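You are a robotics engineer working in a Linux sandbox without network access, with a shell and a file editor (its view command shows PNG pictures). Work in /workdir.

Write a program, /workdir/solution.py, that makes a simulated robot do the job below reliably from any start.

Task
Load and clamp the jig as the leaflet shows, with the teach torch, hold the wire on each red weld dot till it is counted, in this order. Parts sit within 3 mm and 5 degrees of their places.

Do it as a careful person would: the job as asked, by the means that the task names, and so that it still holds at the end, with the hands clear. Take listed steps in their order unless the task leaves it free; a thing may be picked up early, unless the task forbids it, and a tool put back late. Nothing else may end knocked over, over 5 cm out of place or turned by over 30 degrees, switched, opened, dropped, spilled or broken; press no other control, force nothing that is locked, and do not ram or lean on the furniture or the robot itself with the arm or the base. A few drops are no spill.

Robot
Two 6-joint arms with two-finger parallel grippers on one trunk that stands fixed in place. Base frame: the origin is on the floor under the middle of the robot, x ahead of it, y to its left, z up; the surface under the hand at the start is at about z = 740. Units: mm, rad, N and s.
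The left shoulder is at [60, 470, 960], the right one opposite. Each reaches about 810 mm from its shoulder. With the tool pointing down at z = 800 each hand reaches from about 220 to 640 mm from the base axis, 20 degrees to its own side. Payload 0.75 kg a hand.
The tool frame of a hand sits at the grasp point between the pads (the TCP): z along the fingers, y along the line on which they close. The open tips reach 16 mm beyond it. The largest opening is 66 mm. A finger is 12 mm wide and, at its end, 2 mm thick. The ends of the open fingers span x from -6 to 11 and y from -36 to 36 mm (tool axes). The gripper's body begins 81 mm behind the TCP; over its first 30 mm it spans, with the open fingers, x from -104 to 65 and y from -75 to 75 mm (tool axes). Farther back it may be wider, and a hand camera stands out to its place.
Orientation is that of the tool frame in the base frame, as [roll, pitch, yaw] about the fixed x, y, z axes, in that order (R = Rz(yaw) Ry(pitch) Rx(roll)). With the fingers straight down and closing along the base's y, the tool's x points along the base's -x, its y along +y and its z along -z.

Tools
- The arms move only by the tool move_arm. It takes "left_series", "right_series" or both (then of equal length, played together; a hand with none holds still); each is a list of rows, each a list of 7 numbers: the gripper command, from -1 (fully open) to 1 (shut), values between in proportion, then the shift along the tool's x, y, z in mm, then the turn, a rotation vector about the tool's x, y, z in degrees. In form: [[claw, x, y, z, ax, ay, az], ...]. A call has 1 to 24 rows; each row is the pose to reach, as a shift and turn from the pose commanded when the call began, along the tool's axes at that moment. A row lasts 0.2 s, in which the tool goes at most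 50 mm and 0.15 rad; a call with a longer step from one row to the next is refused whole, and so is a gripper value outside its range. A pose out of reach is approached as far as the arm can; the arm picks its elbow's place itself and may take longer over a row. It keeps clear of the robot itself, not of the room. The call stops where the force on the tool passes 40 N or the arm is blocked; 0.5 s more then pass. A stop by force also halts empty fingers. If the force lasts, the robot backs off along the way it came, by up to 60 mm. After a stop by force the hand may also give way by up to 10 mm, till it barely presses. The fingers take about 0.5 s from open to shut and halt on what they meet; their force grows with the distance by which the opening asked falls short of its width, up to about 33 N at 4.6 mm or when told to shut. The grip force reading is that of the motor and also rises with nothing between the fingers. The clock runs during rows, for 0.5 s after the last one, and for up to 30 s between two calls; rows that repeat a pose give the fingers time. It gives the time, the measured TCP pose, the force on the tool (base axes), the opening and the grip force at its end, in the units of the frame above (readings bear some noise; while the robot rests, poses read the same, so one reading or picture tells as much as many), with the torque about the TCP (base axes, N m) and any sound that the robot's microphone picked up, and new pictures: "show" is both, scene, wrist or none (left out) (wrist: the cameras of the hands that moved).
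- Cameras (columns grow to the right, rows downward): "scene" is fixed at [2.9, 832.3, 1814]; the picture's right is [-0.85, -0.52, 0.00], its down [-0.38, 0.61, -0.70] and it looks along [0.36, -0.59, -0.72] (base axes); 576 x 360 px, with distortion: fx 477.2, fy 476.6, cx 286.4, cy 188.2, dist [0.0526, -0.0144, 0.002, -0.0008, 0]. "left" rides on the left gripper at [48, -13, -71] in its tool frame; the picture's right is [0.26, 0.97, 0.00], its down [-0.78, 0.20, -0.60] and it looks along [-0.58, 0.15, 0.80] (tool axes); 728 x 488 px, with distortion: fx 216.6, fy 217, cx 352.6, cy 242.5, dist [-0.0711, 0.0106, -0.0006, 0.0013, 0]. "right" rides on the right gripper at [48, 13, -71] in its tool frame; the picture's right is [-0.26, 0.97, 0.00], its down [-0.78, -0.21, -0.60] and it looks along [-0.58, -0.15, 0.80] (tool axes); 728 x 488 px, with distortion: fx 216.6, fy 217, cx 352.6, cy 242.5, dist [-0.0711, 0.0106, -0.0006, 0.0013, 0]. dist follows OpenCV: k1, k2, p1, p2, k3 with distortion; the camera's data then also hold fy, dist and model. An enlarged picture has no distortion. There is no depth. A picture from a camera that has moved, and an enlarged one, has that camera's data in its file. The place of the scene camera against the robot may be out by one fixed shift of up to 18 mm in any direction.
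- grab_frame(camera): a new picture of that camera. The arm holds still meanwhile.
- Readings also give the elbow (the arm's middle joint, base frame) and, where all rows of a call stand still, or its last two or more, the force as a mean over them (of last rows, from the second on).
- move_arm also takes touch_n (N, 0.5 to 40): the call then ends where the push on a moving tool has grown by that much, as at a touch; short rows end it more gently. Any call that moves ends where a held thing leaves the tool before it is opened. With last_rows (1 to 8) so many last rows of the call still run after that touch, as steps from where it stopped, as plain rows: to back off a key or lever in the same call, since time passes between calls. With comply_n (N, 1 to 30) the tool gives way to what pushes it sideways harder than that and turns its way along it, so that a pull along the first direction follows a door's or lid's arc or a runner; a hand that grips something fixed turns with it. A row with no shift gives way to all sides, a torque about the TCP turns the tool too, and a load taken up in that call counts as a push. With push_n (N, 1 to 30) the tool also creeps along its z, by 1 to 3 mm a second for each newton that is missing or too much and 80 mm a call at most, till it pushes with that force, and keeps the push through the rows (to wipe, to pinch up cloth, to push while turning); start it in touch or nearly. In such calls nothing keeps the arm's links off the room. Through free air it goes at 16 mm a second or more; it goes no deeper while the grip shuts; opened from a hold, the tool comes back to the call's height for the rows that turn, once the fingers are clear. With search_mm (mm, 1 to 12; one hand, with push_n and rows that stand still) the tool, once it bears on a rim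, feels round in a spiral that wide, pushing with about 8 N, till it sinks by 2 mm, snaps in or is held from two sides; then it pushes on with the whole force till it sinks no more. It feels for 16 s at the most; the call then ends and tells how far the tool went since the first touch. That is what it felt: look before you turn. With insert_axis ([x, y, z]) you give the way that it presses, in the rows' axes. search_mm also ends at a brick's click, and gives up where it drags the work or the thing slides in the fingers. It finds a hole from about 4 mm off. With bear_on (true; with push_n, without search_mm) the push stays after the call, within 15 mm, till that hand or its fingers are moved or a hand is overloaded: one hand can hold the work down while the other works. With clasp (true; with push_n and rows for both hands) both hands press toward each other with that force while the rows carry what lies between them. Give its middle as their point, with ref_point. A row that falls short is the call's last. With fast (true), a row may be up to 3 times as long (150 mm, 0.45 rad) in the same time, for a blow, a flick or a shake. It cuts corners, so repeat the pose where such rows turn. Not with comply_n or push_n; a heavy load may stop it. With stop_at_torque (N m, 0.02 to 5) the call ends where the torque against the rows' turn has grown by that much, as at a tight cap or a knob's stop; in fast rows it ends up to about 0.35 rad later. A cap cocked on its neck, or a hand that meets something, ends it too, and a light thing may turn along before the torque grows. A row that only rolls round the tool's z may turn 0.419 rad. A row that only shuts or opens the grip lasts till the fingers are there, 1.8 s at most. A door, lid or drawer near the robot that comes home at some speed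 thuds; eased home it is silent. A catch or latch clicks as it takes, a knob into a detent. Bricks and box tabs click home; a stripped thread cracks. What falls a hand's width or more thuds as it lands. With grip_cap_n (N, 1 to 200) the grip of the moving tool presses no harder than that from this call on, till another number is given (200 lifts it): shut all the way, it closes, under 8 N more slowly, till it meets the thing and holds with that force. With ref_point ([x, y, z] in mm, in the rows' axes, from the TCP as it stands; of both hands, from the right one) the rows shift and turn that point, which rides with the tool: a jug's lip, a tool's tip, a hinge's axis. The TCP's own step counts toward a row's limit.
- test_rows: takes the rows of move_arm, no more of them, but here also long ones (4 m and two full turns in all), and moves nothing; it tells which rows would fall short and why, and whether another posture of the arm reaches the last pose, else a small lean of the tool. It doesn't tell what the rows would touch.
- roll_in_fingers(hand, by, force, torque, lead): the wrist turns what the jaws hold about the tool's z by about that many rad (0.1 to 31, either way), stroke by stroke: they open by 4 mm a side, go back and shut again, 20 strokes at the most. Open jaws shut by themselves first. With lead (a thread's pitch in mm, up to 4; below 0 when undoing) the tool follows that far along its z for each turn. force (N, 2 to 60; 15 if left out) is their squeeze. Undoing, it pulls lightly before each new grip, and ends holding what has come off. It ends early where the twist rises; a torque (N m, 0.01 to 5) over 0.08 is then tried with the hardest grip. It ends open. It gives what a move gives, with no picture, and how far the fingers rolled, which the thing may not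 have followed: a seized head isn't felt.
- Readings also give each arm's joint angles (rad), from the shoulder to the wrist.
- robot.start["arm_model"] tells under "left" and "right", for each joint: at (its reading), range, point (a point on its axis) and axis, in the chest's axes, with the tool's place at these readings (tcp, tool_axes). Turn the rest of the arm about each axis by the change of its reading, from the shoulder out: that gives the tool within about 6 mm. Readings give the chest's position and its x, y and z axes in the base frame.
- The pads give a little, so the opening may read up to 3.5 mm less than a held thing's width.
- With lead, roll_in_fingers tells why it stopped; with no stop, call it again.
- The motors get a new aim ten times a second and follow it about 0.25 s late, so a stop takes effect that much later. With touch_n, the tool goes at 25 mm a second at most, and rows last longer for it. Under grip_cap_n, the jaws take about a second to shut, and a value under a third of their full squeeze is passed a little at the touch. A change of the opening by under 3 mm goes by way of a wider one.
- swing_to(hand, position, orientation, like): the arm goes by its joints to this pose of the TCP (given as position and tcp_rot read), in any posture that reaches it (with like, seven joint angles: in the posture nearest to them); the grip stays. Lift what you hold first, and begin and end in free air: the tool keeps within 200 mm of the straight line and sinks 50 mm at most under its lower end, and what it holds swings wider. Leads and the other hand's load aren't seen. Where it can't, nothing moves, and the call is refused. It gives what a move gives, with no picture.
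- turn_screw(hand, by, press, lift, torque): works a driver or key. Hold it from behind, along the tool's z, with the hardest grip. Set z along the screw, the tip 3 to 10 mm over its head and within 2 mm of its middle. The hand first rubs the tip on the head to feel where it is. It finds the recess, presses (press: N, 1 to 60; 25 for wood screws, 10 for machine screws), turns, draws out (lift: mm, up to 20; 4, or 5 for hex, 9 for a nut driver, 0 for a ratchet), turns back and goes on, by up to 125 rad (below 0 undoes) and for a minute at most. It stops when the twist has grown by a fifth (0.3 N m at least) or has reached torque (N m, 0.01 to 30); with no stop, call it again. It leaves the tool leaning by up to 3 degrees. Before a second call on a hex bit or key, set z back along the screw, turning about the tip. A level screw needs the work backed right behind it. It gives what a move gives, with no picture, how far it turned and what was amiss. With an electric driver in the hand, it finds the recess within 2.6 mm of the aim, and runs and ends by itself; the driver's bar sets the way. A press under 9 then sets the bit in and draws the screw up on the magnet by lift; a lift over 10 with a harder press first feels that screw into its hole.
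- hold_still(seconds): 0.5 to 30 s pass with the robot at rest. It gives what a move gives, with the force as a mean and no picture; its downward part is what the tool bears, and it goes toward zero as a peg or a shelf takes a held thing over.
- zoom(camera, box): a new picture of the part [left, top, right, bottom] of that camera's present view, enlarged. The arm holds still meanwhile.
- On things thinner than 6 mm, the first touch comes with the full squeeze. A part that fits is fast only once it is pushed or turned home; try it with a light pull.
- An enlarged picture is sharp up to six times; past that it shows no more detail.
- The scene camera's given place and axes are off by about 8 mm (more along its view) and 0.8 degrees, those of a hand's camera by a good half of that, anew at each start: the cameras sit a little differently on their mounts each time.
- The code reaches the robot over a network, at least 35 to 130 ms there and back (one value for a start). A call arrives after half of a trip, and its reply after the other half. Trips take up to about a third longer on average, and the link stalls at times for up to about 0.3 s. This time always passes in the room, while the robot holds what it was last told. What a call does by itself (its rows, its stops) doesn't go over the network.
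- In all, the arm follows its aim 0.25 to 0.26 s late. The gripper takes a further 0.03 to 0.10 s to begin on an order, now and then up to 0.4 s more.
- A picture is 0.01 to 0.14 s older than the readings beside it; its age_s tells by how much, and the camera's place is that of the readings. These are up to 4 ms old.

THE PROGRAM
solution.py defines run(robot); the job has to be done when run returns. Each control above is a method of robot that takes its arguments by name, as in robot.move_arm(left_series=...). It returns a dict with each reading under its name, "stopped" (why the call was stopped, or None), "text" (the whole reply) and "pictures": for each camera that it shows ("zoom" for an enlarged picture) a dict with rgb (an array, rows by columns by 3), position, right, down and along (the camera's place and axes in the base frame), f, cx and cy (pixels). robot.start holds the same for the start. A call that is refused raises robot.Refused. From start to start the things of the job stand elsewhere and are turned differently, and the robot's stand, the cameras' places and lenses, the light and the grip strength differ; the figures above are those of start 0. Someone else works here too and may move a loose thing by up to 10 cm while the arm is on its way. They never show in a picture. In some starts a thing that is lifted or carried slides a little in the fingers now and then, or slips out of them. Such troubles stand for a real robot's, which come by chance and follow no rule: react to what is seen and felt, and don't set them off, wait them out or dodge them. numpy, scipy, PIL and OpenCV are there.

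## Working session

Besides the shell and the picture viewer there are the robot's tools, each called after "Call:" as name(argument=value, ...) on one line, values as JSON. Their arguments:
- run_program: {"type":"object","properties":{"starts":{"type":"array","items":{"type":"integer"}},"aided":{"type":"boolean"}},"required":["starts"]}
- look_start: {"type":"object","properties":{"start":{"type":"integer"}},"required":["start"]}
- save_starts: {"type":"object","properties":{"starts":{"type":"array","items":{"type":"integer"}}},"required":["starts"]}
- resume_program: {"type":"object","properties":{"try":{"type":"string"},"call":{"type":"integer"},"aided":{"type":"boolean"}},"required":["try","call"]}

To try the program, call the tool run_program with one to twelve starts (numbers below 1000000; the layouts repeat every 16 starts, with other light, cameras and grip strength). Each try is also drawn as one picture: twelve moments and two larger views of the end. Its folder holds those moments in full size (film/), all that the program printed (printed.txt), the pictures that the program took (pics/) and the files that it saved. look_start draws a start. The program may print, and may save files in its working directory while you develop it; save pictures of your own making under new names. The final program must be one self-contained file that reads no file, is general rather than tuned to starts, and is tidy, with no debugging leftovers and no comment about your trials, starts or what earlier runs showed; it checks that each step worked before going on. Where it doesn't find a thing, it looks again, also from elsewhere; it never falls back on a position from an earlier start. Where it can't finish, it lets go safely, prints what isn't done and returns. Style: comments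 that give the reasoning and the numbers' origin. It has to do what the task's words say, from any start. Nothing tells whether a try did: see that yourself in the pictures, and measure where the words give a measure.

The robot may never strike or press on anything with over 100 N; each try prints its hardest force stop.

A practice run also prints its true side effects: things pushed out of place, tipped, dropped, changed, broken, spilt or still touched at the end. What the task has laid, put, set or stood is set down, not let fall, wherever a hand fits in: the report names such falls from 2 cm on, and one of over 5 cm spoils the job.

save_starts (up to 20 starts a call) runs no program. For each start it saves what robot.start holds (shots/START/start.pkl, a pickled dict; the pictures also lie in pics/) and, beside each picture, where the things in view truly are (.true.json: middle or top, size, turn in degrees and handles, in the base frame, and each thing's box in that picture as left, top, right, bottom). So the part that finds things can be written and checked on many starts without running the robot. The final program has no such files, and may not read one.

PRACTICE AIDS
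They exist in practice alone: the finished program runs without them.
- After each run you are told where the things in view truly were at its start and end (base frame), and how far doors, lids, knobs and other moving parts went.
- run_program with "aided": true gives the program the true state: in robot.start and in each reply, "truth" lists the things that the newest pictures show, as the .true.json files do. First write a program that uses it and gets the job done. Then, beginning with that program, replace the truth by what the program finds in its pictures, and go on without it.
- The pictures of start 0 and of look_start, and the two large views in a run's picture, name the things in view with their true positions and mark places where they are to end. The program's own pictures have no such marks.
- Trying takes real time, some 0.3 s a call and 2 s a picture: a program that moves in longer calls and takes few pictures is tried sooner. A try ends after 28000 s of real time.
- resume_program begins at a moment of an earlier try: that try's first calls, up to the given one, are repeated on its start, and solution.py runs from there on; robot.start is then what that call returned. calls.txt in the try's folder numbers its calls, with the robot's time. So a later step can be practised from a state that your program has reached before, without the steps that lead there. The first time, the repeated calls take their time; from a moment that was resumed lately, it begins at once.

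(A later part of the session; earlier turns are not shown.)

View /workdir/v/a.png

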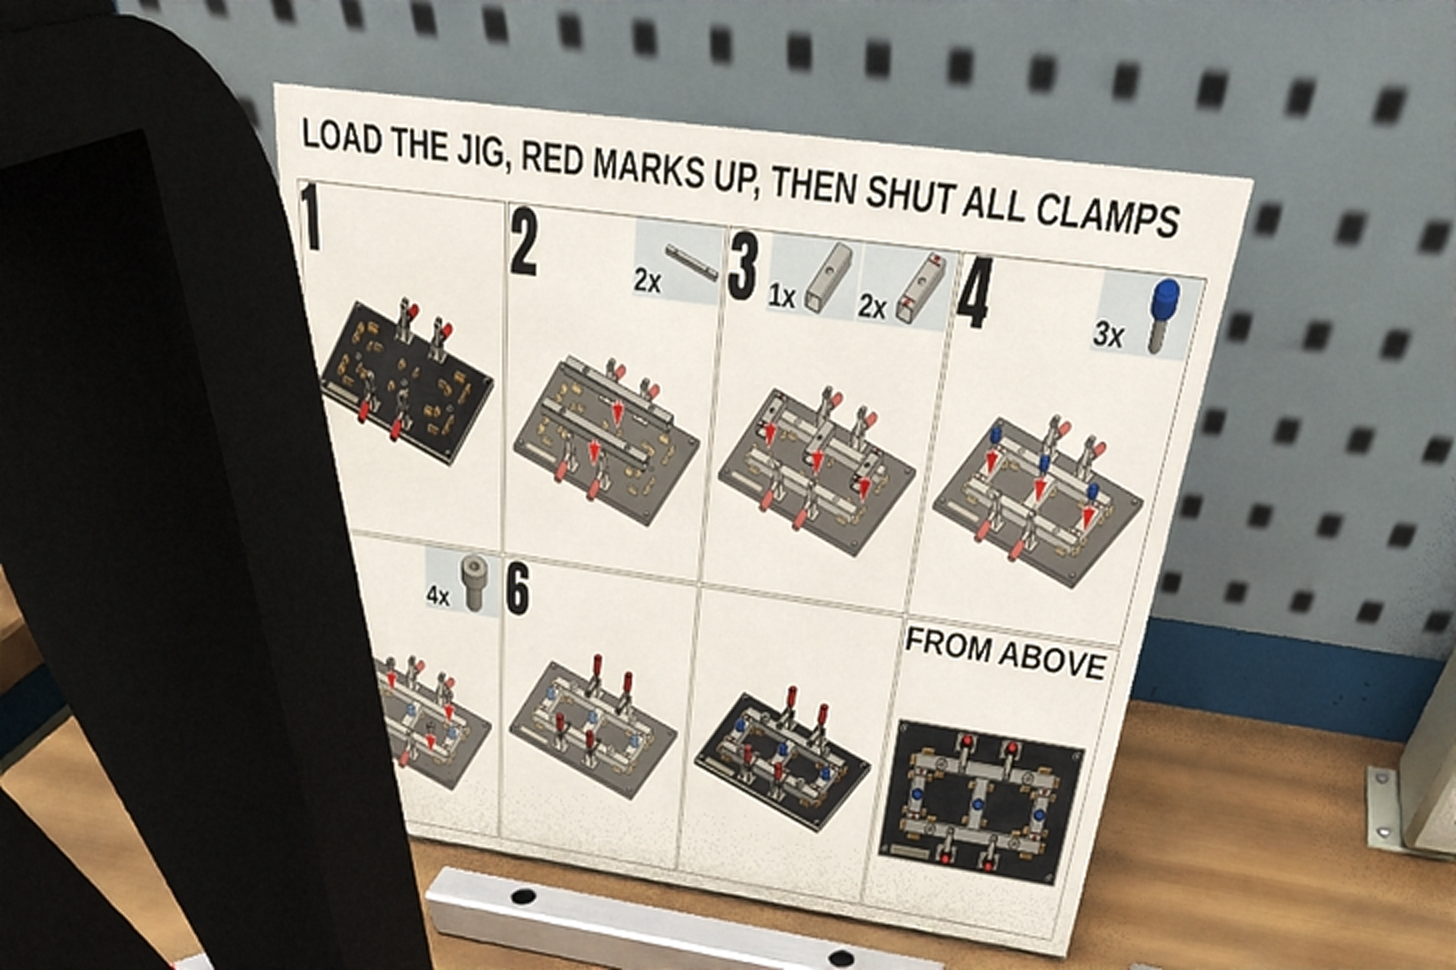

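View /workdir/runs/002_start0/pics/007_zoom.png

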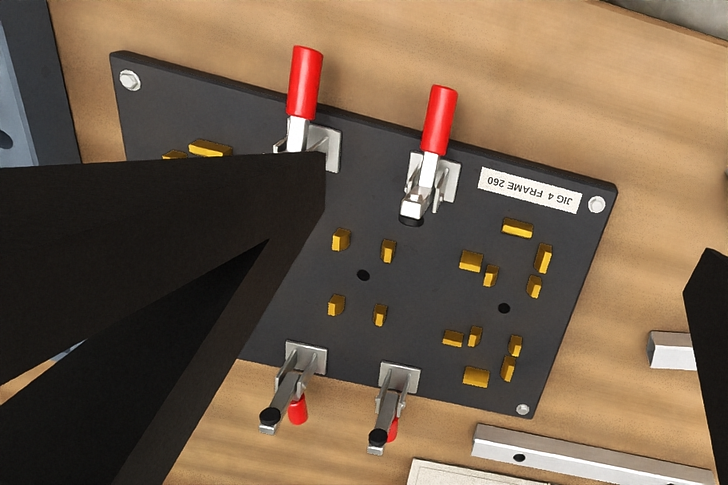

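View /workdir/runs/002_start0/pics/008_zoom.png

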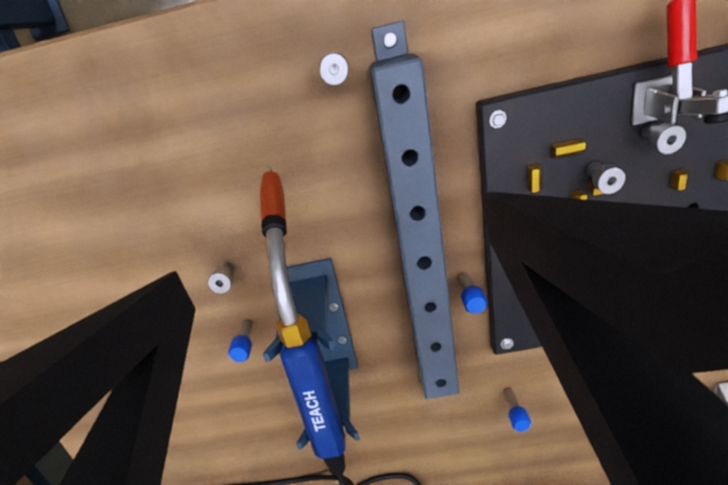

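```bash
cd /workdir; python3 -c "
import cv2,numpy as np
ims=[cv2.imread(f'shots/{s}/pics/000_scene.png') for s in range(16)]
for k in range(2):
    g=np.vstack([np.hstack(ims[k*8+r*3:k*8+r*3+3] if r<2 else ims[k*8+6:k*8+8]+[ims[0]*0]) for r in range(3)])
    cv2.imwrite(f'v/scenes{k}.png',g)
"
cat > solution.py <<'E'
import numpy as np, pickle
from scipy.spatial.transform import Rotation as Rot
DOWN=np.diag([-1.,1,-1])
def Rz(d): return Rot.from_euler('z',d,degrees=True).as_matrix()
def Ry(d): return Rot.from_euler('y',d,degrees=True).as_matrix()
class Arm:
    def __init__(s,robot,side):
        s.r=robot; s.side=side; s.last=robot.start; s.claw=-1
        s.cp,s.cR=s.p.copy(),s.R.copy()
    @property
    def p(s): return np.array(s.last[s.side+'_position'])
    @property
    def R(s): return Rot.from_euler('xyz',s.last[s.side+'_tcp_rot']).as_matrix()
    def go(s,p,R,**kw):
        p=np.array(p,float)
        d=s.cR.T@(p-s.cp); rv=Rot.from_matrix(s.cR.T@R).as_rotvec()
        n=int(max(1,np.ceil(np.linalg.norm(d)/35),np.ceil(np.linalg.norm(rv)/0.13)))
        rows=[[s.claw,*(d*k/n),*np.degrees(rv*k/n)] for k in range(1,n+1)]
        rows.append(rows[-1])
        s.last=s.r.move_arm(**{s.side+'_series':[[float(x) for x in r] for r in rows]},**kw)
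        s.cp,s.cR=p,R
        print(s.side,'t',s.last['time'],'cmd',p,'err',(s.p-p).round(1),np.degrees(Rot.from_matrix(s.R@R.T).as_rotvec()).round(2),s.last['stopped'],s.last[s.side+'_contact_force'],s.last[s.side+'_joint angles'])
def run(robot):
    L=Arm(robot,'left'); R=Arm(robot,'right')
    L.go([560,200,980],Ry(-55)@DOWN,show='both')
    print(L.last['text']); print(L.last.keys()); print(L.last.get('truth'))
    L.go([600,200,900],Ry(-60)@DOWN,show='both')
    r=robot.zoom(camera='left',box=[240,60,480,220])
    print(r.keys(), r['text'])
    robot.zoom(camera='left',box=[240,60,360,140])
    robot.zoom(camera='left',box=[360,60,480,140])
    robot.zoom(camera='left',box=[240,140,360,220])
    robot.zoom(camera='left',box=[360,140,480,220])
    L.go([500,-20,950],DOWN,show='both')
    L.go([520,-20,880],DOWN,show='both')
    R.go([500,-380,950],DOWN,show='both')
E
```

```text
(no output)
```

Call:
run_program(starts=[0], aided=true)

```text
start 0: the program ran to its end; ended at 10 s after 10 calls; force stops 0; side effects: none; picture: runs/003_start0/film.png
truly, at the start (base frame, mm): long frame rail middle [646.0, 216.0, 752.0], turned -90.0 degrees; long frame rail middle [463.0, 341.0, 752.0], turned -78.0 degrees; marked cross tube middle [348.0, 248.0, 752.0], turned 48.0 degrees; plain cross tube middle [373.0, 371.0, 752.0], turned 76.0 degrees; marked cross tube middle [570.0, 405.0, 752.0], turned -43.0 degrees; weld bush middle [405.0, -86.0, 774.0], turned 90.0 degrees; weld bush middle [453.0, -456.0, 758.0], turned 53.0 degrees; weld bush middle [427.0, -127.0, 774.0], turned -12.0 degrees; weld bush middle [310.0, -319.0, 758.0], turned 92.0 degrees; locating pin middle [517.0, -456.0, 769.0], turned -117.0 degrees; locating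 pin middle [664.0, -200.0, 769.0], turned -30.0 degrees; locating pin middle [511.0, -237.0, 769.0], turned -41.0 degrees; teach torch middle [495.0, -385.0, 816.0], turned -180.0 degrees; small weld jig middle [480.0, -40.0, 770.0], turned -90.0 degrees; first jig toggle clamp middle [358.0, 2.0, 795.0], turned to 100.0 degrees (shut 0.0, open 100.0); second jig toggle clamp middle [358.0, -82.0, 795.0], turned to 100.0 degrees (shut 0.0, open 100.0)
truly, at the end (base frame, mm): long frame rail middle [646.0, 216.0, 752.0], turned -90.0 degrees; long frame rail middle [463.0, 341.0, 752.0], turned -78.0 degrees; marked cross tube middle [348.0, 248.0, 752.0], turned 48.0 degrees; plain cross tube middle [373.0, 371.0, 752.0], turned 76.0 degrees; marked cross tube middle [570.0, 405.0, 752.0], turned -43.0 degrees; weld bush middle [405.0, -86.0, 774.0], turned 90.0 degrees; weld bush middle [453.0, -456.0, 758.0], turned 53.0 degrees; weld bush middle [427.0, -127.0, 774.0], turned -12.0 degrees; weld bush middle [310.0, -319.0, 758.0], turned 92.0 degrees; locating pin middle [517.0, -456.0, 769.0], turned -117.0 degrees; locating pin middle [664.0, -200.0, 769.0], turned -30.0 degrees; locating pin middle [511.0, -237.0, 769.0], turned -41.0 degrees; teach torch middle [495.0, -385.0, 816.0], turned -180.0 degrees; small weld jig middle [480.0, -40.0, 770.0], turned -90.0 degrees; third jig toggle clamp middle [602.0, 2.0, 795.0], turned to 100.0 degrees (shut 0.0, open 100.0); fourth jig toggle clamp middle [602.0, -82.0, 795.0], turned to 100.0 degrees (shut 0.0, open 100.0)
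truly, parts that move: first jig toggle clamp turns from 0 (shut) to 100 (open) degrees: 100 at the start, 100 to 100 on the way, 100 at the end; second jig toggle clamp turns from 0 (shut) to 100 (open) degrees: 100 at the start, 100 to 100 on the way, 100 at the end; third jig toggle clamp turns from 0 (shut) to 100 (open) degrees: 100 at the start, 100 to 100 on the way, 100 at the end; fourth jig toggle clamp turns from 0 (shut) to 100 (open) degrees: 100 at the start, 100 to 100 on the way, 100 at the end
.0, 752.0], 'size': [89.0, 25.0, 25.0], 'yaw': -43.0, 'tilt': 0, 'foot_top_z': [740.0, 765.0]}, {'name': 'weld bush', 'centre': [405.0, -86.0, 774.0], 'size': [20.0, 20.0, 36.0], 'yaw': 90.0, 'tilt': 0, 'foot_top_z': [756.0, 792.0]}, {'name': 'weld bush', 'centre': [453.0, -456.0, 758.0], 'size': [20.0, 20.0, 36.0], 'yaw': 53.0, 'tilt': 0, 'foot_top_z': [740.0, 776.0]}, {'name': 'weld bush', 'centre': [427.0, -127.0, 774.0], 'size': [20.0, 20.0, 36.0], 'yaw': -12.0, 'tilt': 0, 'foot_top_z': [756.0, 792.0]}, {'name': 'weld bush', 'centre': [310.0, -319.0, 758.0], 'size': [20.0, 20.0, 36.0], 'yaw': 92.0, 'tilt': 0, 'foot_top_z': [740.0, 776.0]}, {'name': 'locating pin', 'centre': [517.0, -456.0, 769.0], 'size': [20.0, 20.0, 58.0], 'yaw': -117.0, 'tilt': 0, 'foot_top_z': [740.0, 798.0]}, {'name': 'locating pin', 'centre': [664.0, -200.0, 769.0], 'size': [20.0, 20.0, 58.0], 'yaw': -30.0, 'tilt': 0, 'foot_top_z': [740.0, 798.0]}, {'name': 'locating pin', 'centre': [511.0, -237.0, 769.0], 'size': [20.0, 20.0, 58.0], 'yaw': -41.0, 'tilt': 0, 'foot_top_z': [740.0, 798.0]}, {'name': 'teach torch', 'centre': [495.0, -385.0, 816.0], 'size': [257.0, 28.0, 114.0], 'yaw': -180.0, 'tilt': 0, 'foot_top_z': [759.0, 873.0], 'handles': [[520.0, -385.0, 858.0]]}, {'name': 'small weld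 jig', 'centre': [480.0, -40.0, 770.0], 'size': [350.0, 244.0, 60.0], 'yaw': -90.0, 'tilt': 0, 'foot_top_z': [740.0, 800.0]}, {'name': 'leaflet', 'centre': [797.0, 240.0, 873.0], 'size': [420.0, 193.0, 265.0], 'yaw': -90.0, 'tilt': 0, 'foot_top_z': [740.0, 1005.0]}, {'name': 'first jig toggle clamp', 'centre': [358.0, 2.0, 795.0], 'handles': [[336.0, 2.0, 778.0]], 'moves': 'turns', 'axis': [0.0, -1.0, 0.0], 'pivot': [382.0, 2.0, 792.0], 'now': 100.0, 'shut_open': [0.0, 100.0]}]
left t 4.2 cmd [600. 200. 900.] err [-2.1 -0.8  2.5] [-0.77  0.29  0.09] None [-10.7, 6.5, 5.0] [0.635, 0.571, 0.0, 1.632, -1.576, 0.534, 1.946]
dict_keys(['stopped', 'text', '2.81 times; it has an f, cx and cy of its own', 'truth', 'pictures']) 2.81 times; it has an f, cx and cy of its own
left t 6.8 cmd [500. -20. 950.] err [34.4 70.7 -6.7] [ -1.27 -20.12   0.47] None [-2.1, 2.8, 2.9] [0.798, 1.051, 0.0, 0.271, -0.234, 1.555, 0.777]
left t 7.6 cmd [520. -20. 880.] err [15.7 71.4 49.9] [ -0.66 -19.42   0.2 ] None [-5.2, 4.7, 3.2] [0.794, 1.072, 0.0, 0.272, -0.23, 1.55, 0.771]
right t 9.8 cmd [ 500. -380.  950.] err [-3.7  1.8  0.4] [-0.03  0.52 -0.09] None [-17.5, -3.1, -2.3] [0.208, 0.34, 0.0, 1.475, 0.002, 1.335, 0.208]
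```

View /workdir/v/scenes0.png

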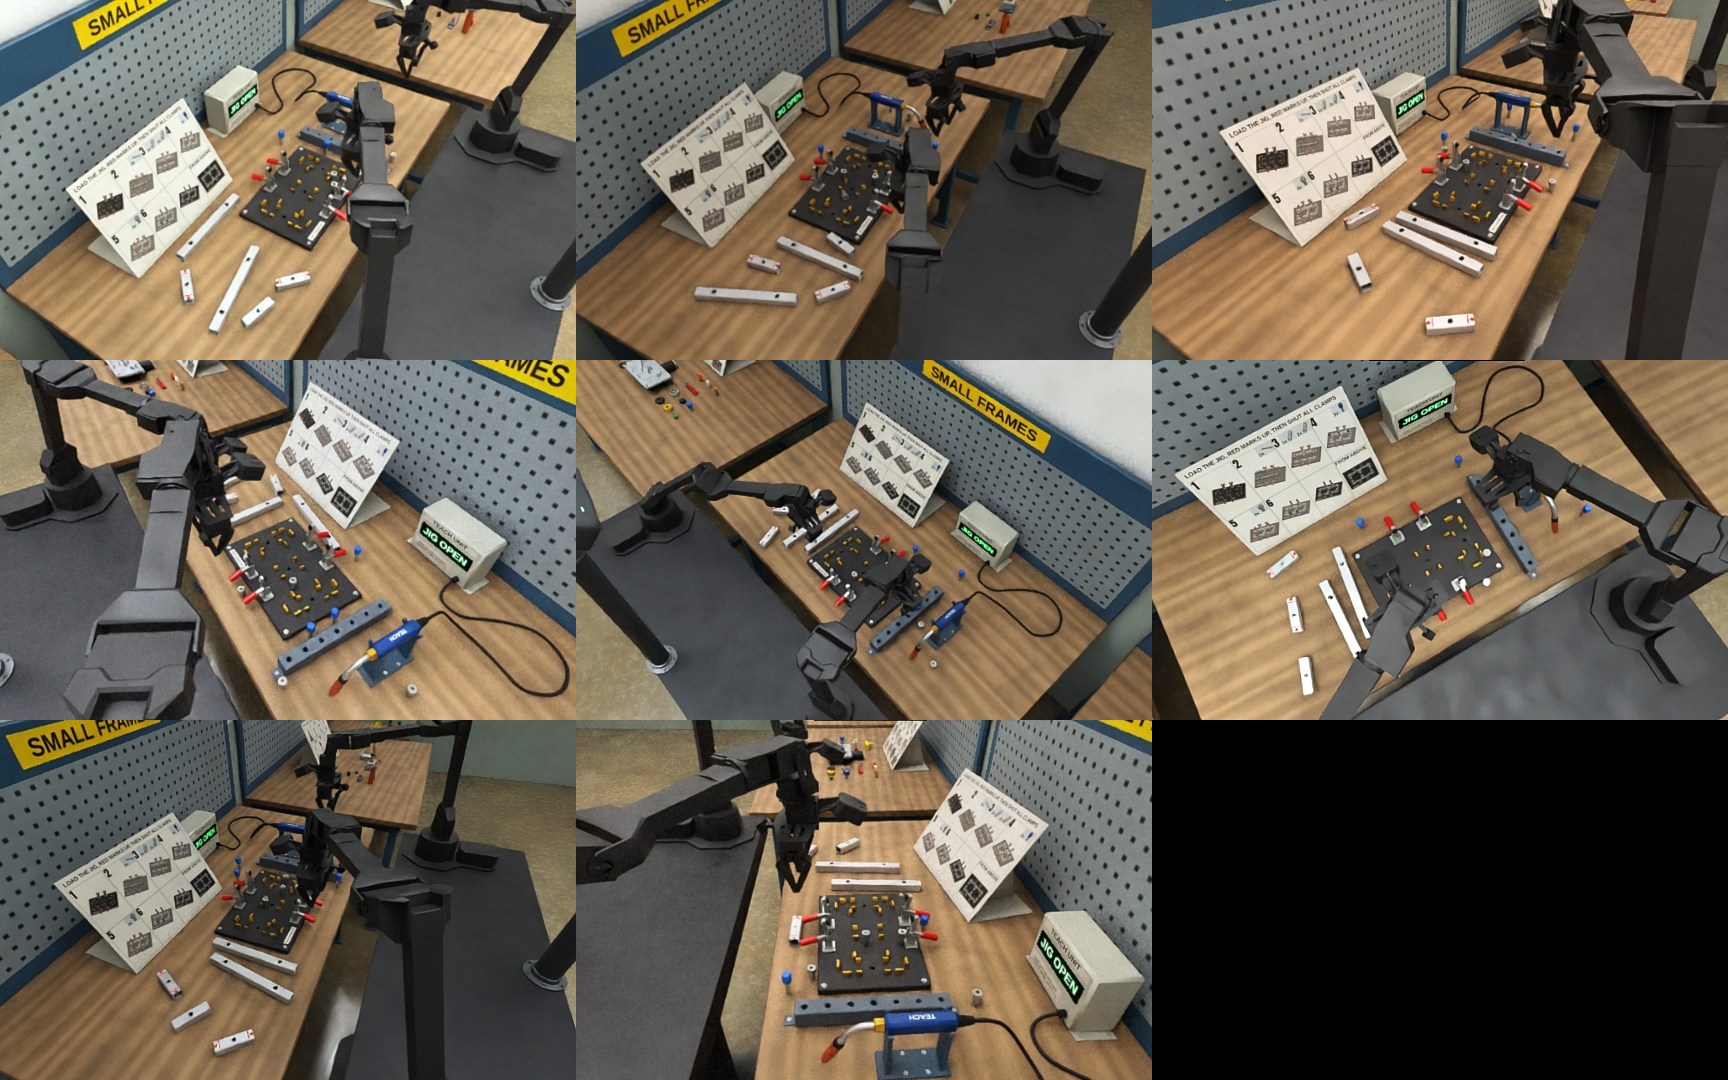

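```bash
cd /workdir; head -c 1500 runs/003_start0/printed.txt; ls runs/003_start0/pics/*.png; cat > sheet.py <<'E'
import sys,cv2,numpy as np
def sheet(files,out,cols=2,scale=1.0,rot=False):
    ims=[cv2.imread(f) if isinstance(f,str) else f for f in files]
    if rot: ims=[cv2.rotate(i,cv2.ROTATE_180) for i in ims]
    ims=[cv2.resize(i,None,fx=scale,fy=scale,interpolation=cv2.INTER_AREA if scale<1 else cv2.INTER_CUBIC) for i in ims]
    h=max(i.shape[0] for i in ims); w=max(i.shape[1] for i in ims)
    rows=(len(ims)+cols-1)//cols
    g=np.zeros((rows*h,cols*w,3),np.uint8)
    for k,i in enumerate(ims):
        if isinstance(files[k],str): cv2.putText(i,files[k].split('/')[-1][:-4],(3,14),0,0.5,(0,255,255),1)
        g[k//cols*h:k//cols*h+i.shape[0],k%cols*w:k%cols*w+i.shape[1]]=i
    cv2.imwrite(out,g)
if __name__=='__main__':
    sheet(sys.argv[5:],sys.argv[1],int(sys.argv[2]),float(sys.argv[3]),sys.argv[4]=='1')
E
python3 sheet.py v/a.png 2 1 1 runs/003_start0/pics/00[2-7]_{left,zoom}.png;  python3 sheet.py v/b.png 2 1 0 runs/003_start0/pics/{009,010}*.png
```

```text
left t 2.8 cmd [560. 200. 980.] err [-0.9 -0.5  8.7] [-1.2  -0.14 -0.14] None [0.3, -2.6, 6.2] [0.674, 0.333, 0.0, 1.651, -1.087, 0.602, 1.445]
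time: 2.8
left_position: [559.1, 199.5, 988.7]
left_tcp_rot: [-3.105, 0.962, -3.114]
left_contact_force: [0.3, -2.6, 6.2]
left_wrist_torque: [0.16, 0.11, 0.36]
left_opening: 66.0
left_grasp_force: 0.0
left_joint angles: [0.674, 0.333, 0.0, 1.651, -1.087, 0.602, 1.445]
left_elbow: [180.9, 373.2, 1224.2]
right_position: [320.6, -317.9, 1099.8]
right_tcp_rot: [-3.135, -0.007, -3.14]
right_contact_force: [-0.3, 0.8, -0.8]
right_wrist_torque: [-0.01, 0.05, -0.01]
right_opening: 66.0
right_grasp_force: 0.0
right_joint angles: [0.529, -0.178, 0.0, 1.637, -0.002, 1.693, 0.527]
right_elbow: [64.8, -466.7, 1266.1]
left joints allow a turn about the tool's z of: [4.538, -1.571]
chest position: [0.0, 0.1, 960.1]
chest axes: [[1.0, 0.0, 0.0], [0.0, 1.0, 0.0], [0.0, 0.0, 1.0]]
dict_keys(['stopped', 'text', 'time', 'left_position', 'left_tcp_rot', 'left_contact_force', 'left_wrist_torque', 'left_opening', 'left_grasp_force', 'left_joint angles', 'left_elbow', 'right_position', 'right_tcp_rot', 'right_contact_force', 'right_wrist_torque', 'right_opening', 'right_grasp_force', 'right_joint angles', 'right_elbow', "left joints allow a turn about the tool's z of", 'chest position', 'chest axes', 'truth', 'pictures'])
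[{'name': 'long frame rail', 'centre': [646.0, 216.0, 752.0], 'size': [260.0, 25.0, 25.0], 'yaw': -90.0, 'tilt': 0, 'foot_top_z': [740.0, runs/003_start0/pics/000_left.png
runs/003_start0/pics/000_right.png
runs/003_start0/pics/000_scene.png
runs/003_start0/pics/001_left.png
runs/003_start0/pics/001_scene.png
runs/003_start0/pics/002_left.png
runs/003_start0/pics/002_scene.png
runs/003_start0/pics/003_zoom.png
runs/003_start0/pics/004_zoom.png
runs/003_start0/pics/005_zoom.png
runs/003_start0/pics/006_zoom.png
runs/003_start0/pics/007_zoom.png
runs/003_start0/pics/008_left.png
runs/003_start0/pics/008_scene.png
runs/003_start0/pics/009_left.png
runs/003_start0/pics/009_scene.png
runs/003_start0/pics/010_right.png
runs/003_start0/pics/010_scene.png
```

View /workdir/v/a.png

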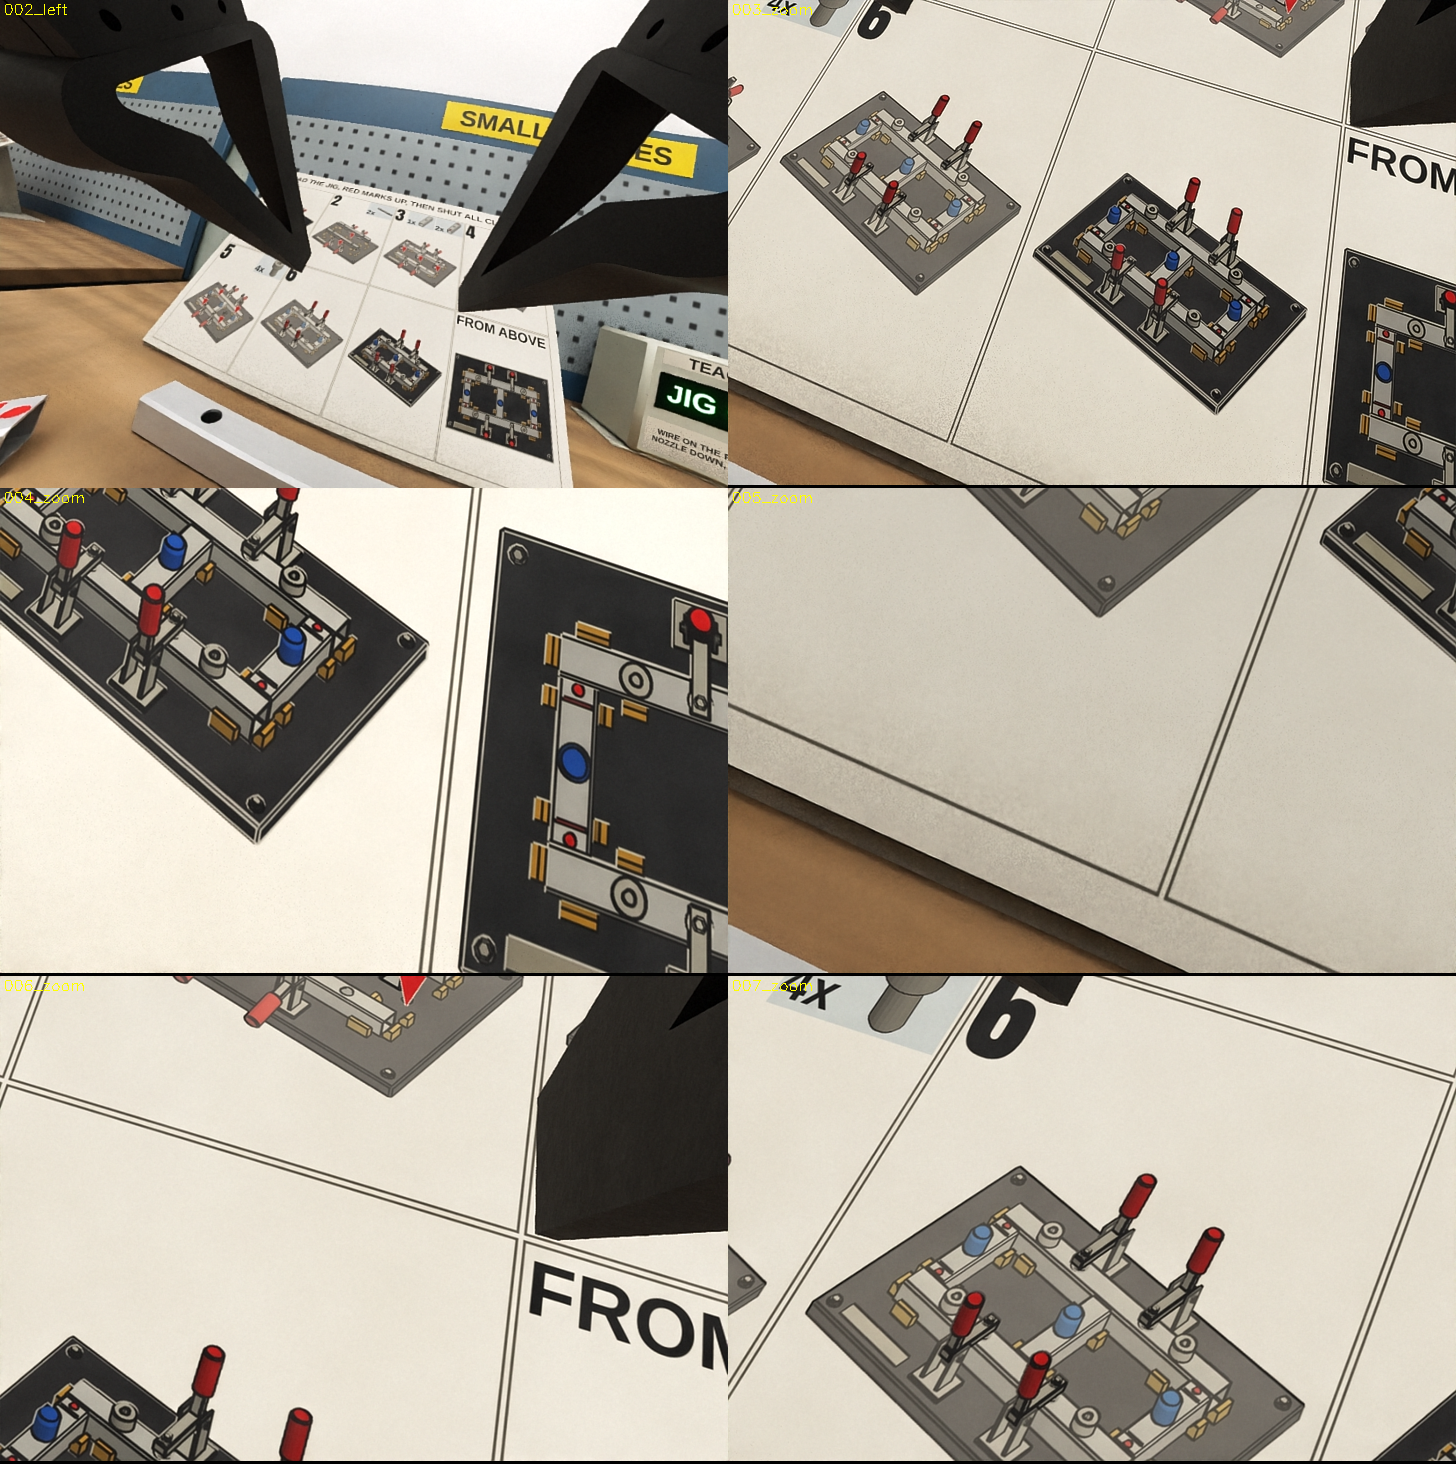

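View /workdir/v/b.png

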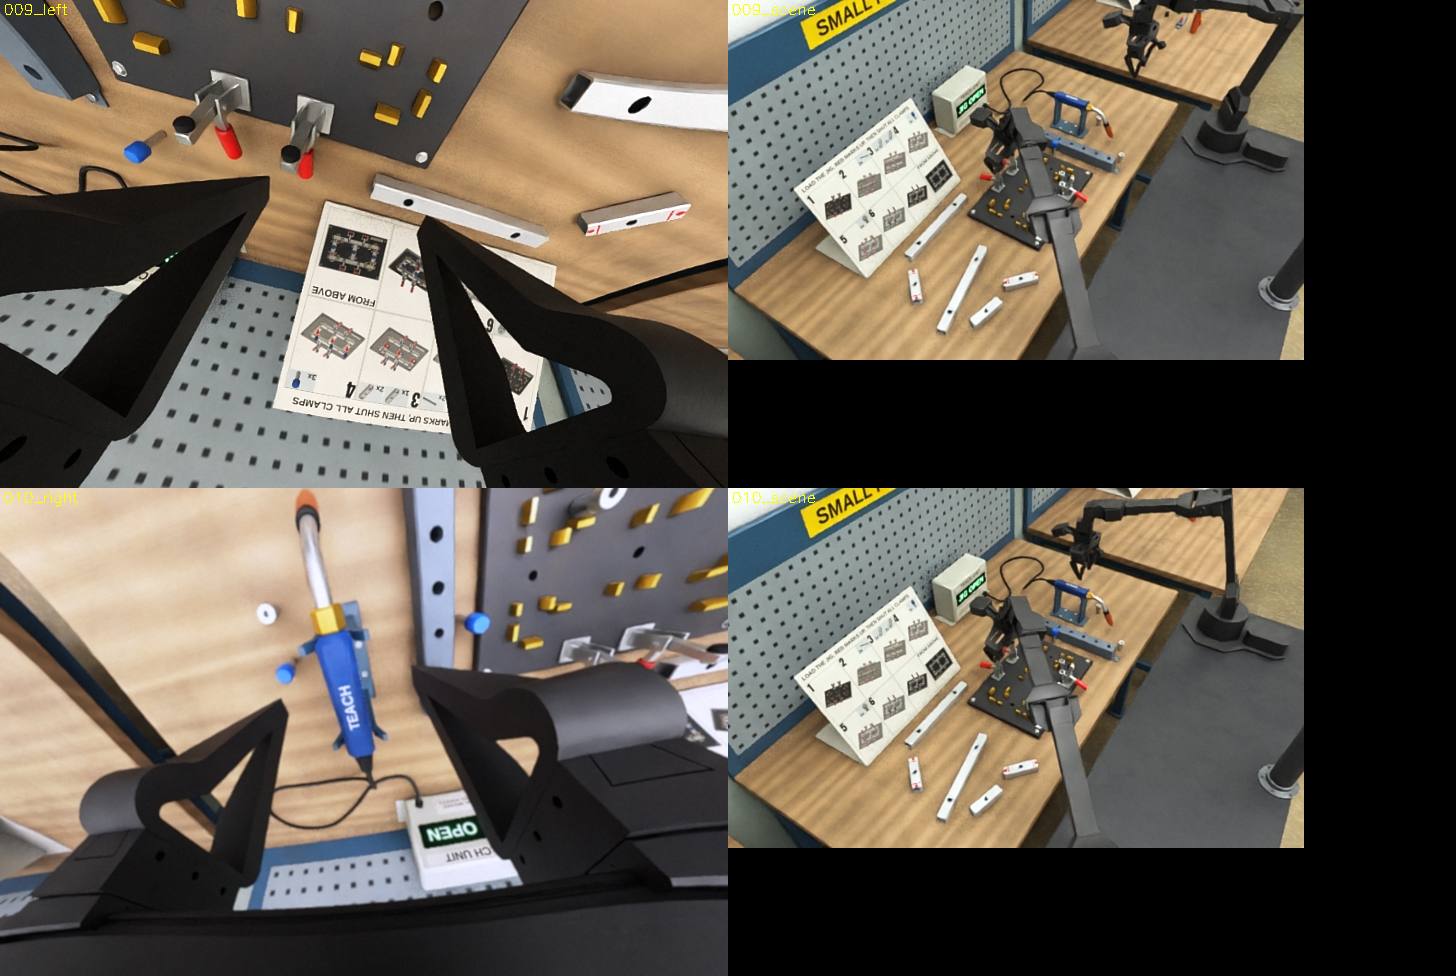

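```bash
cd /workdir; mkdir -p dev; cat > dev/base.py <<'E'
import numpy as np, pickle, time, cv2
from scipy.spatial.transform import Rotation as Rot
np.set_printoptions(suppress=True,linewidth=200,precision=3)
DOWN=np.diag([-1.,1,-1])
def Rx(a): c,s=np.cos(a),np.sin(a); return np.array([[1,0,0],[0,c,-s],[0,s,c]])
def Ry(a): c,s=np.cos(a),np.sin(a); return np.array([[c,0,s],[0,1,0],[-s,0,c]])
def Rz(a): c,s=np.cos(a),np.sin(a); return np.array([[c,-s,0],[s,c,0],[0,0,1]])
rad=np.radians
SH={'left':np.array([60,470,960.]),'right':np.array([60,-470,960.])}
SG={'left':np.array([-1,1,1,-1,1,-1.]),'right':np.ones(6)}
UP=np.array([59.55,0,300]); LF=300.; LT=199.7
def fk(side,q):
    A=Rz(q[0]); B=A@Ry(q[1]); C=A@Ry(q[1]+q[2]); R=C@Rz(q[3])@Ry(q[4])@Rz(q[5])
    return SH[side]+B@UP+C[:,2]*LF+R[:,2]*LT,R
def ik(side,p,R):
    w=np.array(p)-R[:,2]*LT-SH[side]; q1=np.arctan2(w[1],w[0]); r=np.hypot(w[0],w[1]); d=np.linalg.norm(w)
    L1=np.linalg.norm(UP); off=np.arctan2(UP[0],UP[2])
    c=(d*d-L1*L1-LF*LF)/(2*L1*LF)
    if abs(c)>1: return None
    e=np.arccos(c); q2=np.arctan2(r,w[2])-np.arctan2(LF*np.sin(e),L1+LF*np.cos(e))-off; q3=e+off
    M=(Rz(q1)@Ry(q2+q3)).T@R
    q=np.array([q1,q2,q3,np.arctan2(M[1,2],M[0,2]),np.arccos(np.clip(M[2,2],-1,1)),np.arctan2(M[2,1],-M[2,0])])
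    if q2>1.2 or q3<0.35 or q[4]>2.17 or abs(q[5])>3.03 or abs(q[3])>3: return None
    return q
LOG=[]
class Arm:
    def __init__(s,robot,side):
        s.r=robot; s.side=side; s.last=robot.start; s.claw=-1
        s.cp,s.cR=s.p.copy(),s.R.copy()
    @property
    def p(s): return np.array(s.last[s.side+'_position'])
    @property
    def R(s): return Rot.from_euler('xyz',s.last[s.side+'_tcp_rot']).as_matrix()
    @property
    def q(s): return np.array(s.last[s.side+'_joint angles'])[[0,1,3,4,5,6]]*SG[s.side]
    def rows(s,poses,**kw):
        while poses:
            part,poses=poses[:24],poses[24:]
            rows=[[float(x) for x in [s.claw,*(s.cR.T@(p-s.cp)),*np.degrees(Rot.from_matrix(s.cR.T@R).as_rotvec())]] for p,R in part]
            s.last=s.r.move_arm(**{s.side+'_series':rows},**({} if poses else kw))
            s.cp,s.cR=part[-1]
            LOG.append(dict(side=s.side,cp=s.cp,cR=s.cR,rep=s.last,wall=time.time()))
        qc=ik(s.side,s.cp,s.cR)
        print(s.side,'t',s.last['time'],'cmd',s.cp.round(1),'err',(s.p-s.cp).round(1),'qerr',None if qc is None else np.degrees(s.q-qc).round(2),s.last['stopped'],s.last[s.side+'_contact_force'],s.last[s.side+'_opening'])
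        return s.last
    def go(s,p,R,step=35,**kw):
        p=np.array(p,float); rv=Rot.from_matrix(s.cR.T@R).as_rotvec()
        n=int(max(1,np.ceil(np.linalg.norm(p-s.cp)/step),np.ceil(np.linalg.norm(rv)/0.13)))
        return s.rows([(s.cp+(p-s.cp)*k/n,s.cR@Rot.from_rotvec(rv*k/n).as_matrix()) for k in list(range(1,n+1))+[n]],**kw)
    def swing(s,p,R):
        s.last=s.r.swing_to(hand=s.side,position=[float(x) for x in p],orientation=[float(x) for x in Rot.from_matrix(R).as_euler('xyz')])
        s.cp,s.cR=np.array(p,float),R
        LOG.append(dict(side=s.side,cp=s.cp,cR=s.cR,rep=s.last,wall=time.time()))
    def zoom_at(s,P,k):
        c0=s.r.start['pictures'][s.side]; p0=np.array(s.r.start[s.side+'_position']); R0=Rot.from_euler('xyz',s.r.start[s.side+'_tcp_rot']).as_matrix()
        X=np.array([c0['right'],c0['down'],c0['along']])@(R0@s.R.T@(np.array(P)-s.p)+p0-c0['position'])
        u=cv2.projectPoints(X[None],np.zeros(3),np.zeros(3),np.array([[c0['f'],0,c0['cx']],[0,c0['fy'],c0['cy']],[0,0,1]]),c0['dist'])[0].ravel()
        w,h=364/k,244/k; u=np.clip(u,[w,h],[728-w,488-h])
        box=[int(u[0]-w),int(u[1]-h),int(u[0]+w),int(u[1]+h)]
        r=s.r.zoom(camera=s.side,box=box); LOG.append(dict(side=s.side,zoom=box,rep=r,at=s.last,wall=time.time())); return r
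def save(): pickle.dump(LOG,open('log.pkl','wb'))
E
cat dev/base.py - > solution.py <<'E'
def run(robot):
    LOG.append(dict(side=None,rep=robot.start,wall=time.time()))
    L=Arm(robot,'left'); R=Arm(robot,'right')
    J=np.array([480,-240,756.])
    L.swing([330,150,1000],DOWN)
    R.swing([330,-350,1000],DOWN)
    R.go([600,-400,930],Ry(-0.9)@DOWN,show='wrist'); R.zoom_at([790,-400,800],4)
    for yaw,d in [(0,[20,0,200]),(90,[0,30,200]),(-90,[0,-30,200]),(170,[-20,0,200])]:
        R.go(J+d,Rz(rad(yaw))@DOWN,show='wrist'); R.zoom_at(J+Rz(rad(yaw))@[-50,0,0],2)
        for s in (-1,1): R.zoom_at(J+Rz(rad(yaw))@([-45,s*110,0] if yaw in(0,170) else [-110,s*45,0]),5)
    R.go(J+[-100,-90,110],Rz(rad(90))@Ry(-0.6)@DOWN,show='wrist'); R.zoom_at(J+[-110,-42,35],3.5)
    R.go(J+[-100,-90,220],Rz(rad(0))@DOWN)
    R.go([480,-470,930],Rz(rad(-90))@Ry(-0.9)@DOWN,show='wrist'); R.zoom_at([480,-585,820],2); R.zoom_at([390,-585,790],4)
    R.go([480,-585,1000],DOWN,show='wrist'); R.zoom_at([480,-585,820],2)
    R.go([480,-450,930],DOWN,show='wrist'); R.zoom_at([420,-480,770],2.5)
    save()
E
```

```text
(no output)
```

Call:
run_program(starts=[11], aided=true)

```text
start 11: the program ran to its end; ended at 29 s after 31 calls; force stops 0; side effects: none; picture: runs/004_start11/film.png
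truly, at the start (base frame, mm): long frame rail middle [555.0, -17.0, 752.0], turned -180.0 degrees; long frame rail middle [428.0, 68.0, 752.0], turned 9.0 degrees; marked cross tube middle [305.0, -140.0, 752.0], turned -91.0 degrees; plain cross tube middle [397.0, 222.0, 752.0], turned -115.0 degrees; marked cross tube middle [496.0, 182.0, 752.0], turned -79.0 degrees; weld bush middle [478.0, -443.0, 758.0], turned -170.0 degrees; weld bush middle [312.0, -558.0, 758.0], turned -162.0 degrees; weld bush middle [564.0, -222.0, 774.0], turned -62.0 degrees; weld bush middle [671.0, -358.0, 749.0], turned -4.0 degrees; locating pin middle [391.0, -527.0, 769.0], turned -128.0 degrees; locating pin middle [695.0, -328.0, 769.0], turned -64.0 degrees; locating pin middle [371.0, -659.0, 769.0], turned -117.0 degrees; teach torch middle [495.0, -585.0, 816.0], turned -180.0 degrees; small weld jig middle [480.0, -240.0, 770.0], turned -90.0 degrees; first jig toggle clamp middle [358.0, -198.0, 795.0], turned to 100.0 degrees (shut 0.0, open 100.0); second jig toggle clamp middle [358.0, -282.0, 795.0], turned to 100.0 degrees (shut 0.0, open 100.0)
truly, at the end (base frame, mm): long frame rail middle [555.0, -17.0, 752.0], turned -180.0 degrees; long frame rail middle [428.0, 68.0, 752.0], turned 9.0 degrees; marked cross tube middle [305.0, -140.0, 752.0], turned -91.0 degrees; plain cross tube middle [397.0, 222.0, 752.0], turned -115.0 degrees; marked cross tube middle [496.0, 182.0, 752.0], turned -79.0 degrees; weld bush middle [478.0, -443.0, 758.0], turned -170.0 degrees; weld bush middle [312.0, -558.0, 758.0], turned -162.0 degrees; weld bush middle [564.0, -222.0, 774.0], turned -62.0 degrees; weld bush middle [671.0, -358.0, 749.0], turned -4.0 degrees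; locating pin middle [391.0, -527.0, 769.0], turned -128.0 degrees; locating pin middle [695.0, -328.0, 769.0], turned -64.0 degrees; locating pin middle [371.0, -659.0, 769.0], turned -117.0 degrees; teach torch middle [495.0, -585.0, 816.0], turned -180.0 degrees; small weld jig middle [480.0, -240.0, 770.0], turned -90.0 degrees; second jig toggle clamp middle [358.0, -282.0, 795.0], turned to 100.0 degrees (shut 0.0, open 100.0); first jig toggle clamp middle [358.0, -198.0, 795.0], turned to 100.0 degrees (shut 0.0, open 100.0)
truly, parts that move: first jig toggle clamp turns from 0 (shut) to 100 (open) degrees: 100 at the start, 100 to 100 on the way, 100 at the end; second jig toggle clamp turns from 0 (shut) to 100 (open) degrees: 100 at the start, 100 to 100 on the way, 100 at the end; fourth jig toggle clamp turns from 0 (shut) to 100 (open) degrees: 100 at the start, 100 to 100 on the way, 100 at the end; third jig toggle clamp turns from 0 (shut) to 100 (open) degrees: 100 at the start, 100 to 100 on the way, 100 at the end
right t 5.6 cmd [ 600. -400.  930.] err [-4.  -1.2 -5.5] qerr [-0.03  0.02  0.66  2.27  0.27 -2.32] None [-8.3, -0.9, 5.5] 66.1
right t 8.0 cmd [ 500. -240.  956.] err [-1.4 -2.6 -6.5] qerr [-0.1   0.21  0.96 -0.17 -0.34 -0.1 ] None [-17.5, -8.8, -2.9] 66.1
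right t 11.7 cmd [ 480. -210.  956.] err [ 0.1 -1.6 -8.5] qerr [-0.07  0.77  0.31 -0.11 -0.08  0.43] None [1.1, 0.7, 3.2] 66.1
right t 18.3 cmd [ 480. -270.  956.] err [ -1.5  -0.1 -21.1] qerr [ 0.03  2.36  0.37  0.   -0.25 -0.36] None [18.4, 8.2, 0.4] 66.1
right t 21.0 cmd [ 460. -240.  956.] err [  8.3 -14.9 -20.6] qerr [ -2.23   2.71  -0.18   0.11   0.07 315.2 ] None [18.0, 8.4, -0.6] 66.1
right t 22.1 cmd [ 380. -330.  866.] err [88.1 73.8 70.1] qerr [ 22.52  14.51 -46.07 -45.4   27.24 292.23] None [7.7, 3.9, -4.2] 66.1
right t 23.0 cmd [ 380. -330.  976.] err [ 87.8  71.7 -40.7] qerr [  3.24  24.19 -26.22   1.32   4.98 151.58] None [19.4, 9.6, 0.4] 66.1
right t 23.8 cmd [ 480. -470.  930.] err [-12.5 211.7   5.5] qerr [  6.27  -2.08 -13.21  49.26  -7.47  50.04] None [16.0, 9.3, 0.5] 66.1
right t 27.6 cmd [ 480. -585. 1000.] err [-122.3  262.8  -99.5] qerr [ 36.8  -27.37  72.75 -38.1  -97.09 138.5 ] None [11.6, 5.5, -4.9] 66.1
right t 29.0 cmd [ 480. -450.  930.] err [-41.6 174.4  15.4] qerr [ 21.57 -19.35  39.   -88.52 -76.24 173.57] None [-9.6, -6.5, 0.7] 66.1
```

```bash
cd /workdir; ls runs/004*/ ; ls runs/004*/pics/*.png | xargs -n1 basename | tr '\n' ' '; python3 -c "
import pickle
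L=pickle.load(open('runs/004_start11/log.pkl','rb'))
print([(round(b['wall']-a['wall'],1),'z' if 'zoom' in b else b['rep']['time']) for a,b in zip(L,L[1:])])"
```

```text
calls.txt
film
film.png
log.pkl
pics
printed.txt
solution.py
000_left.png 000_right.png 000_scene.png 003_right.png 005_zoom.png 006_right.png 007_zoom.png 008_zoom.png 009_zoom.png 010_right.png 012_zoom.png 013_zoom.png 014_zoom.png 017_right.png 018_zoom.png 019_zoom.png 020_zoom.png 021_right.png 022_zoom.png 023_zoom.png 024_zoom.png 025_right.png 026_zoom.png 029_right.png 030_zoom.png 031_zoom.png 032_right.png 033_zoom.png 034_right.png 036_zoom.png [(1.9, 1.8), (1.1, 2.9), (7.8, 5.6), (6.2, 'z'), (8.5, 8.0), (5.5, 'z'), (5.2, 'z'), (5.4, 'z'), (8.8, 11.7), (5.9, 'z'), (4.2, 'z'), (4.6, 'z'), (5.3, 17.4), (7.3, 18.3), (5.3, 'z'), (5.5, 'z'), (5.2, 'z'), (7.8, 21.0), (5.2, 'z'), (4.5, 'z'), (4.2, 'z'), (6.1, 22.1), (5.2, 'z'), (1.0, 23.0), (7.3, 23.8), (5.1, 'z'), (5.4, 'z'), (9.0, 27.6), (5.4, 'z'), (7.1, 29.0), (5.9, 'z')]
```

```bash
cd /workdir; p=runs/004_start11/pics; python3 sheet.py v/a.png 2 1 1 $p/005_zoom.png $p/006_right.png $p/007_zoom.png $p/008_zoom.png $p/012_zoom.png $p/013_zoom.png
```

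```text
(no output)
```

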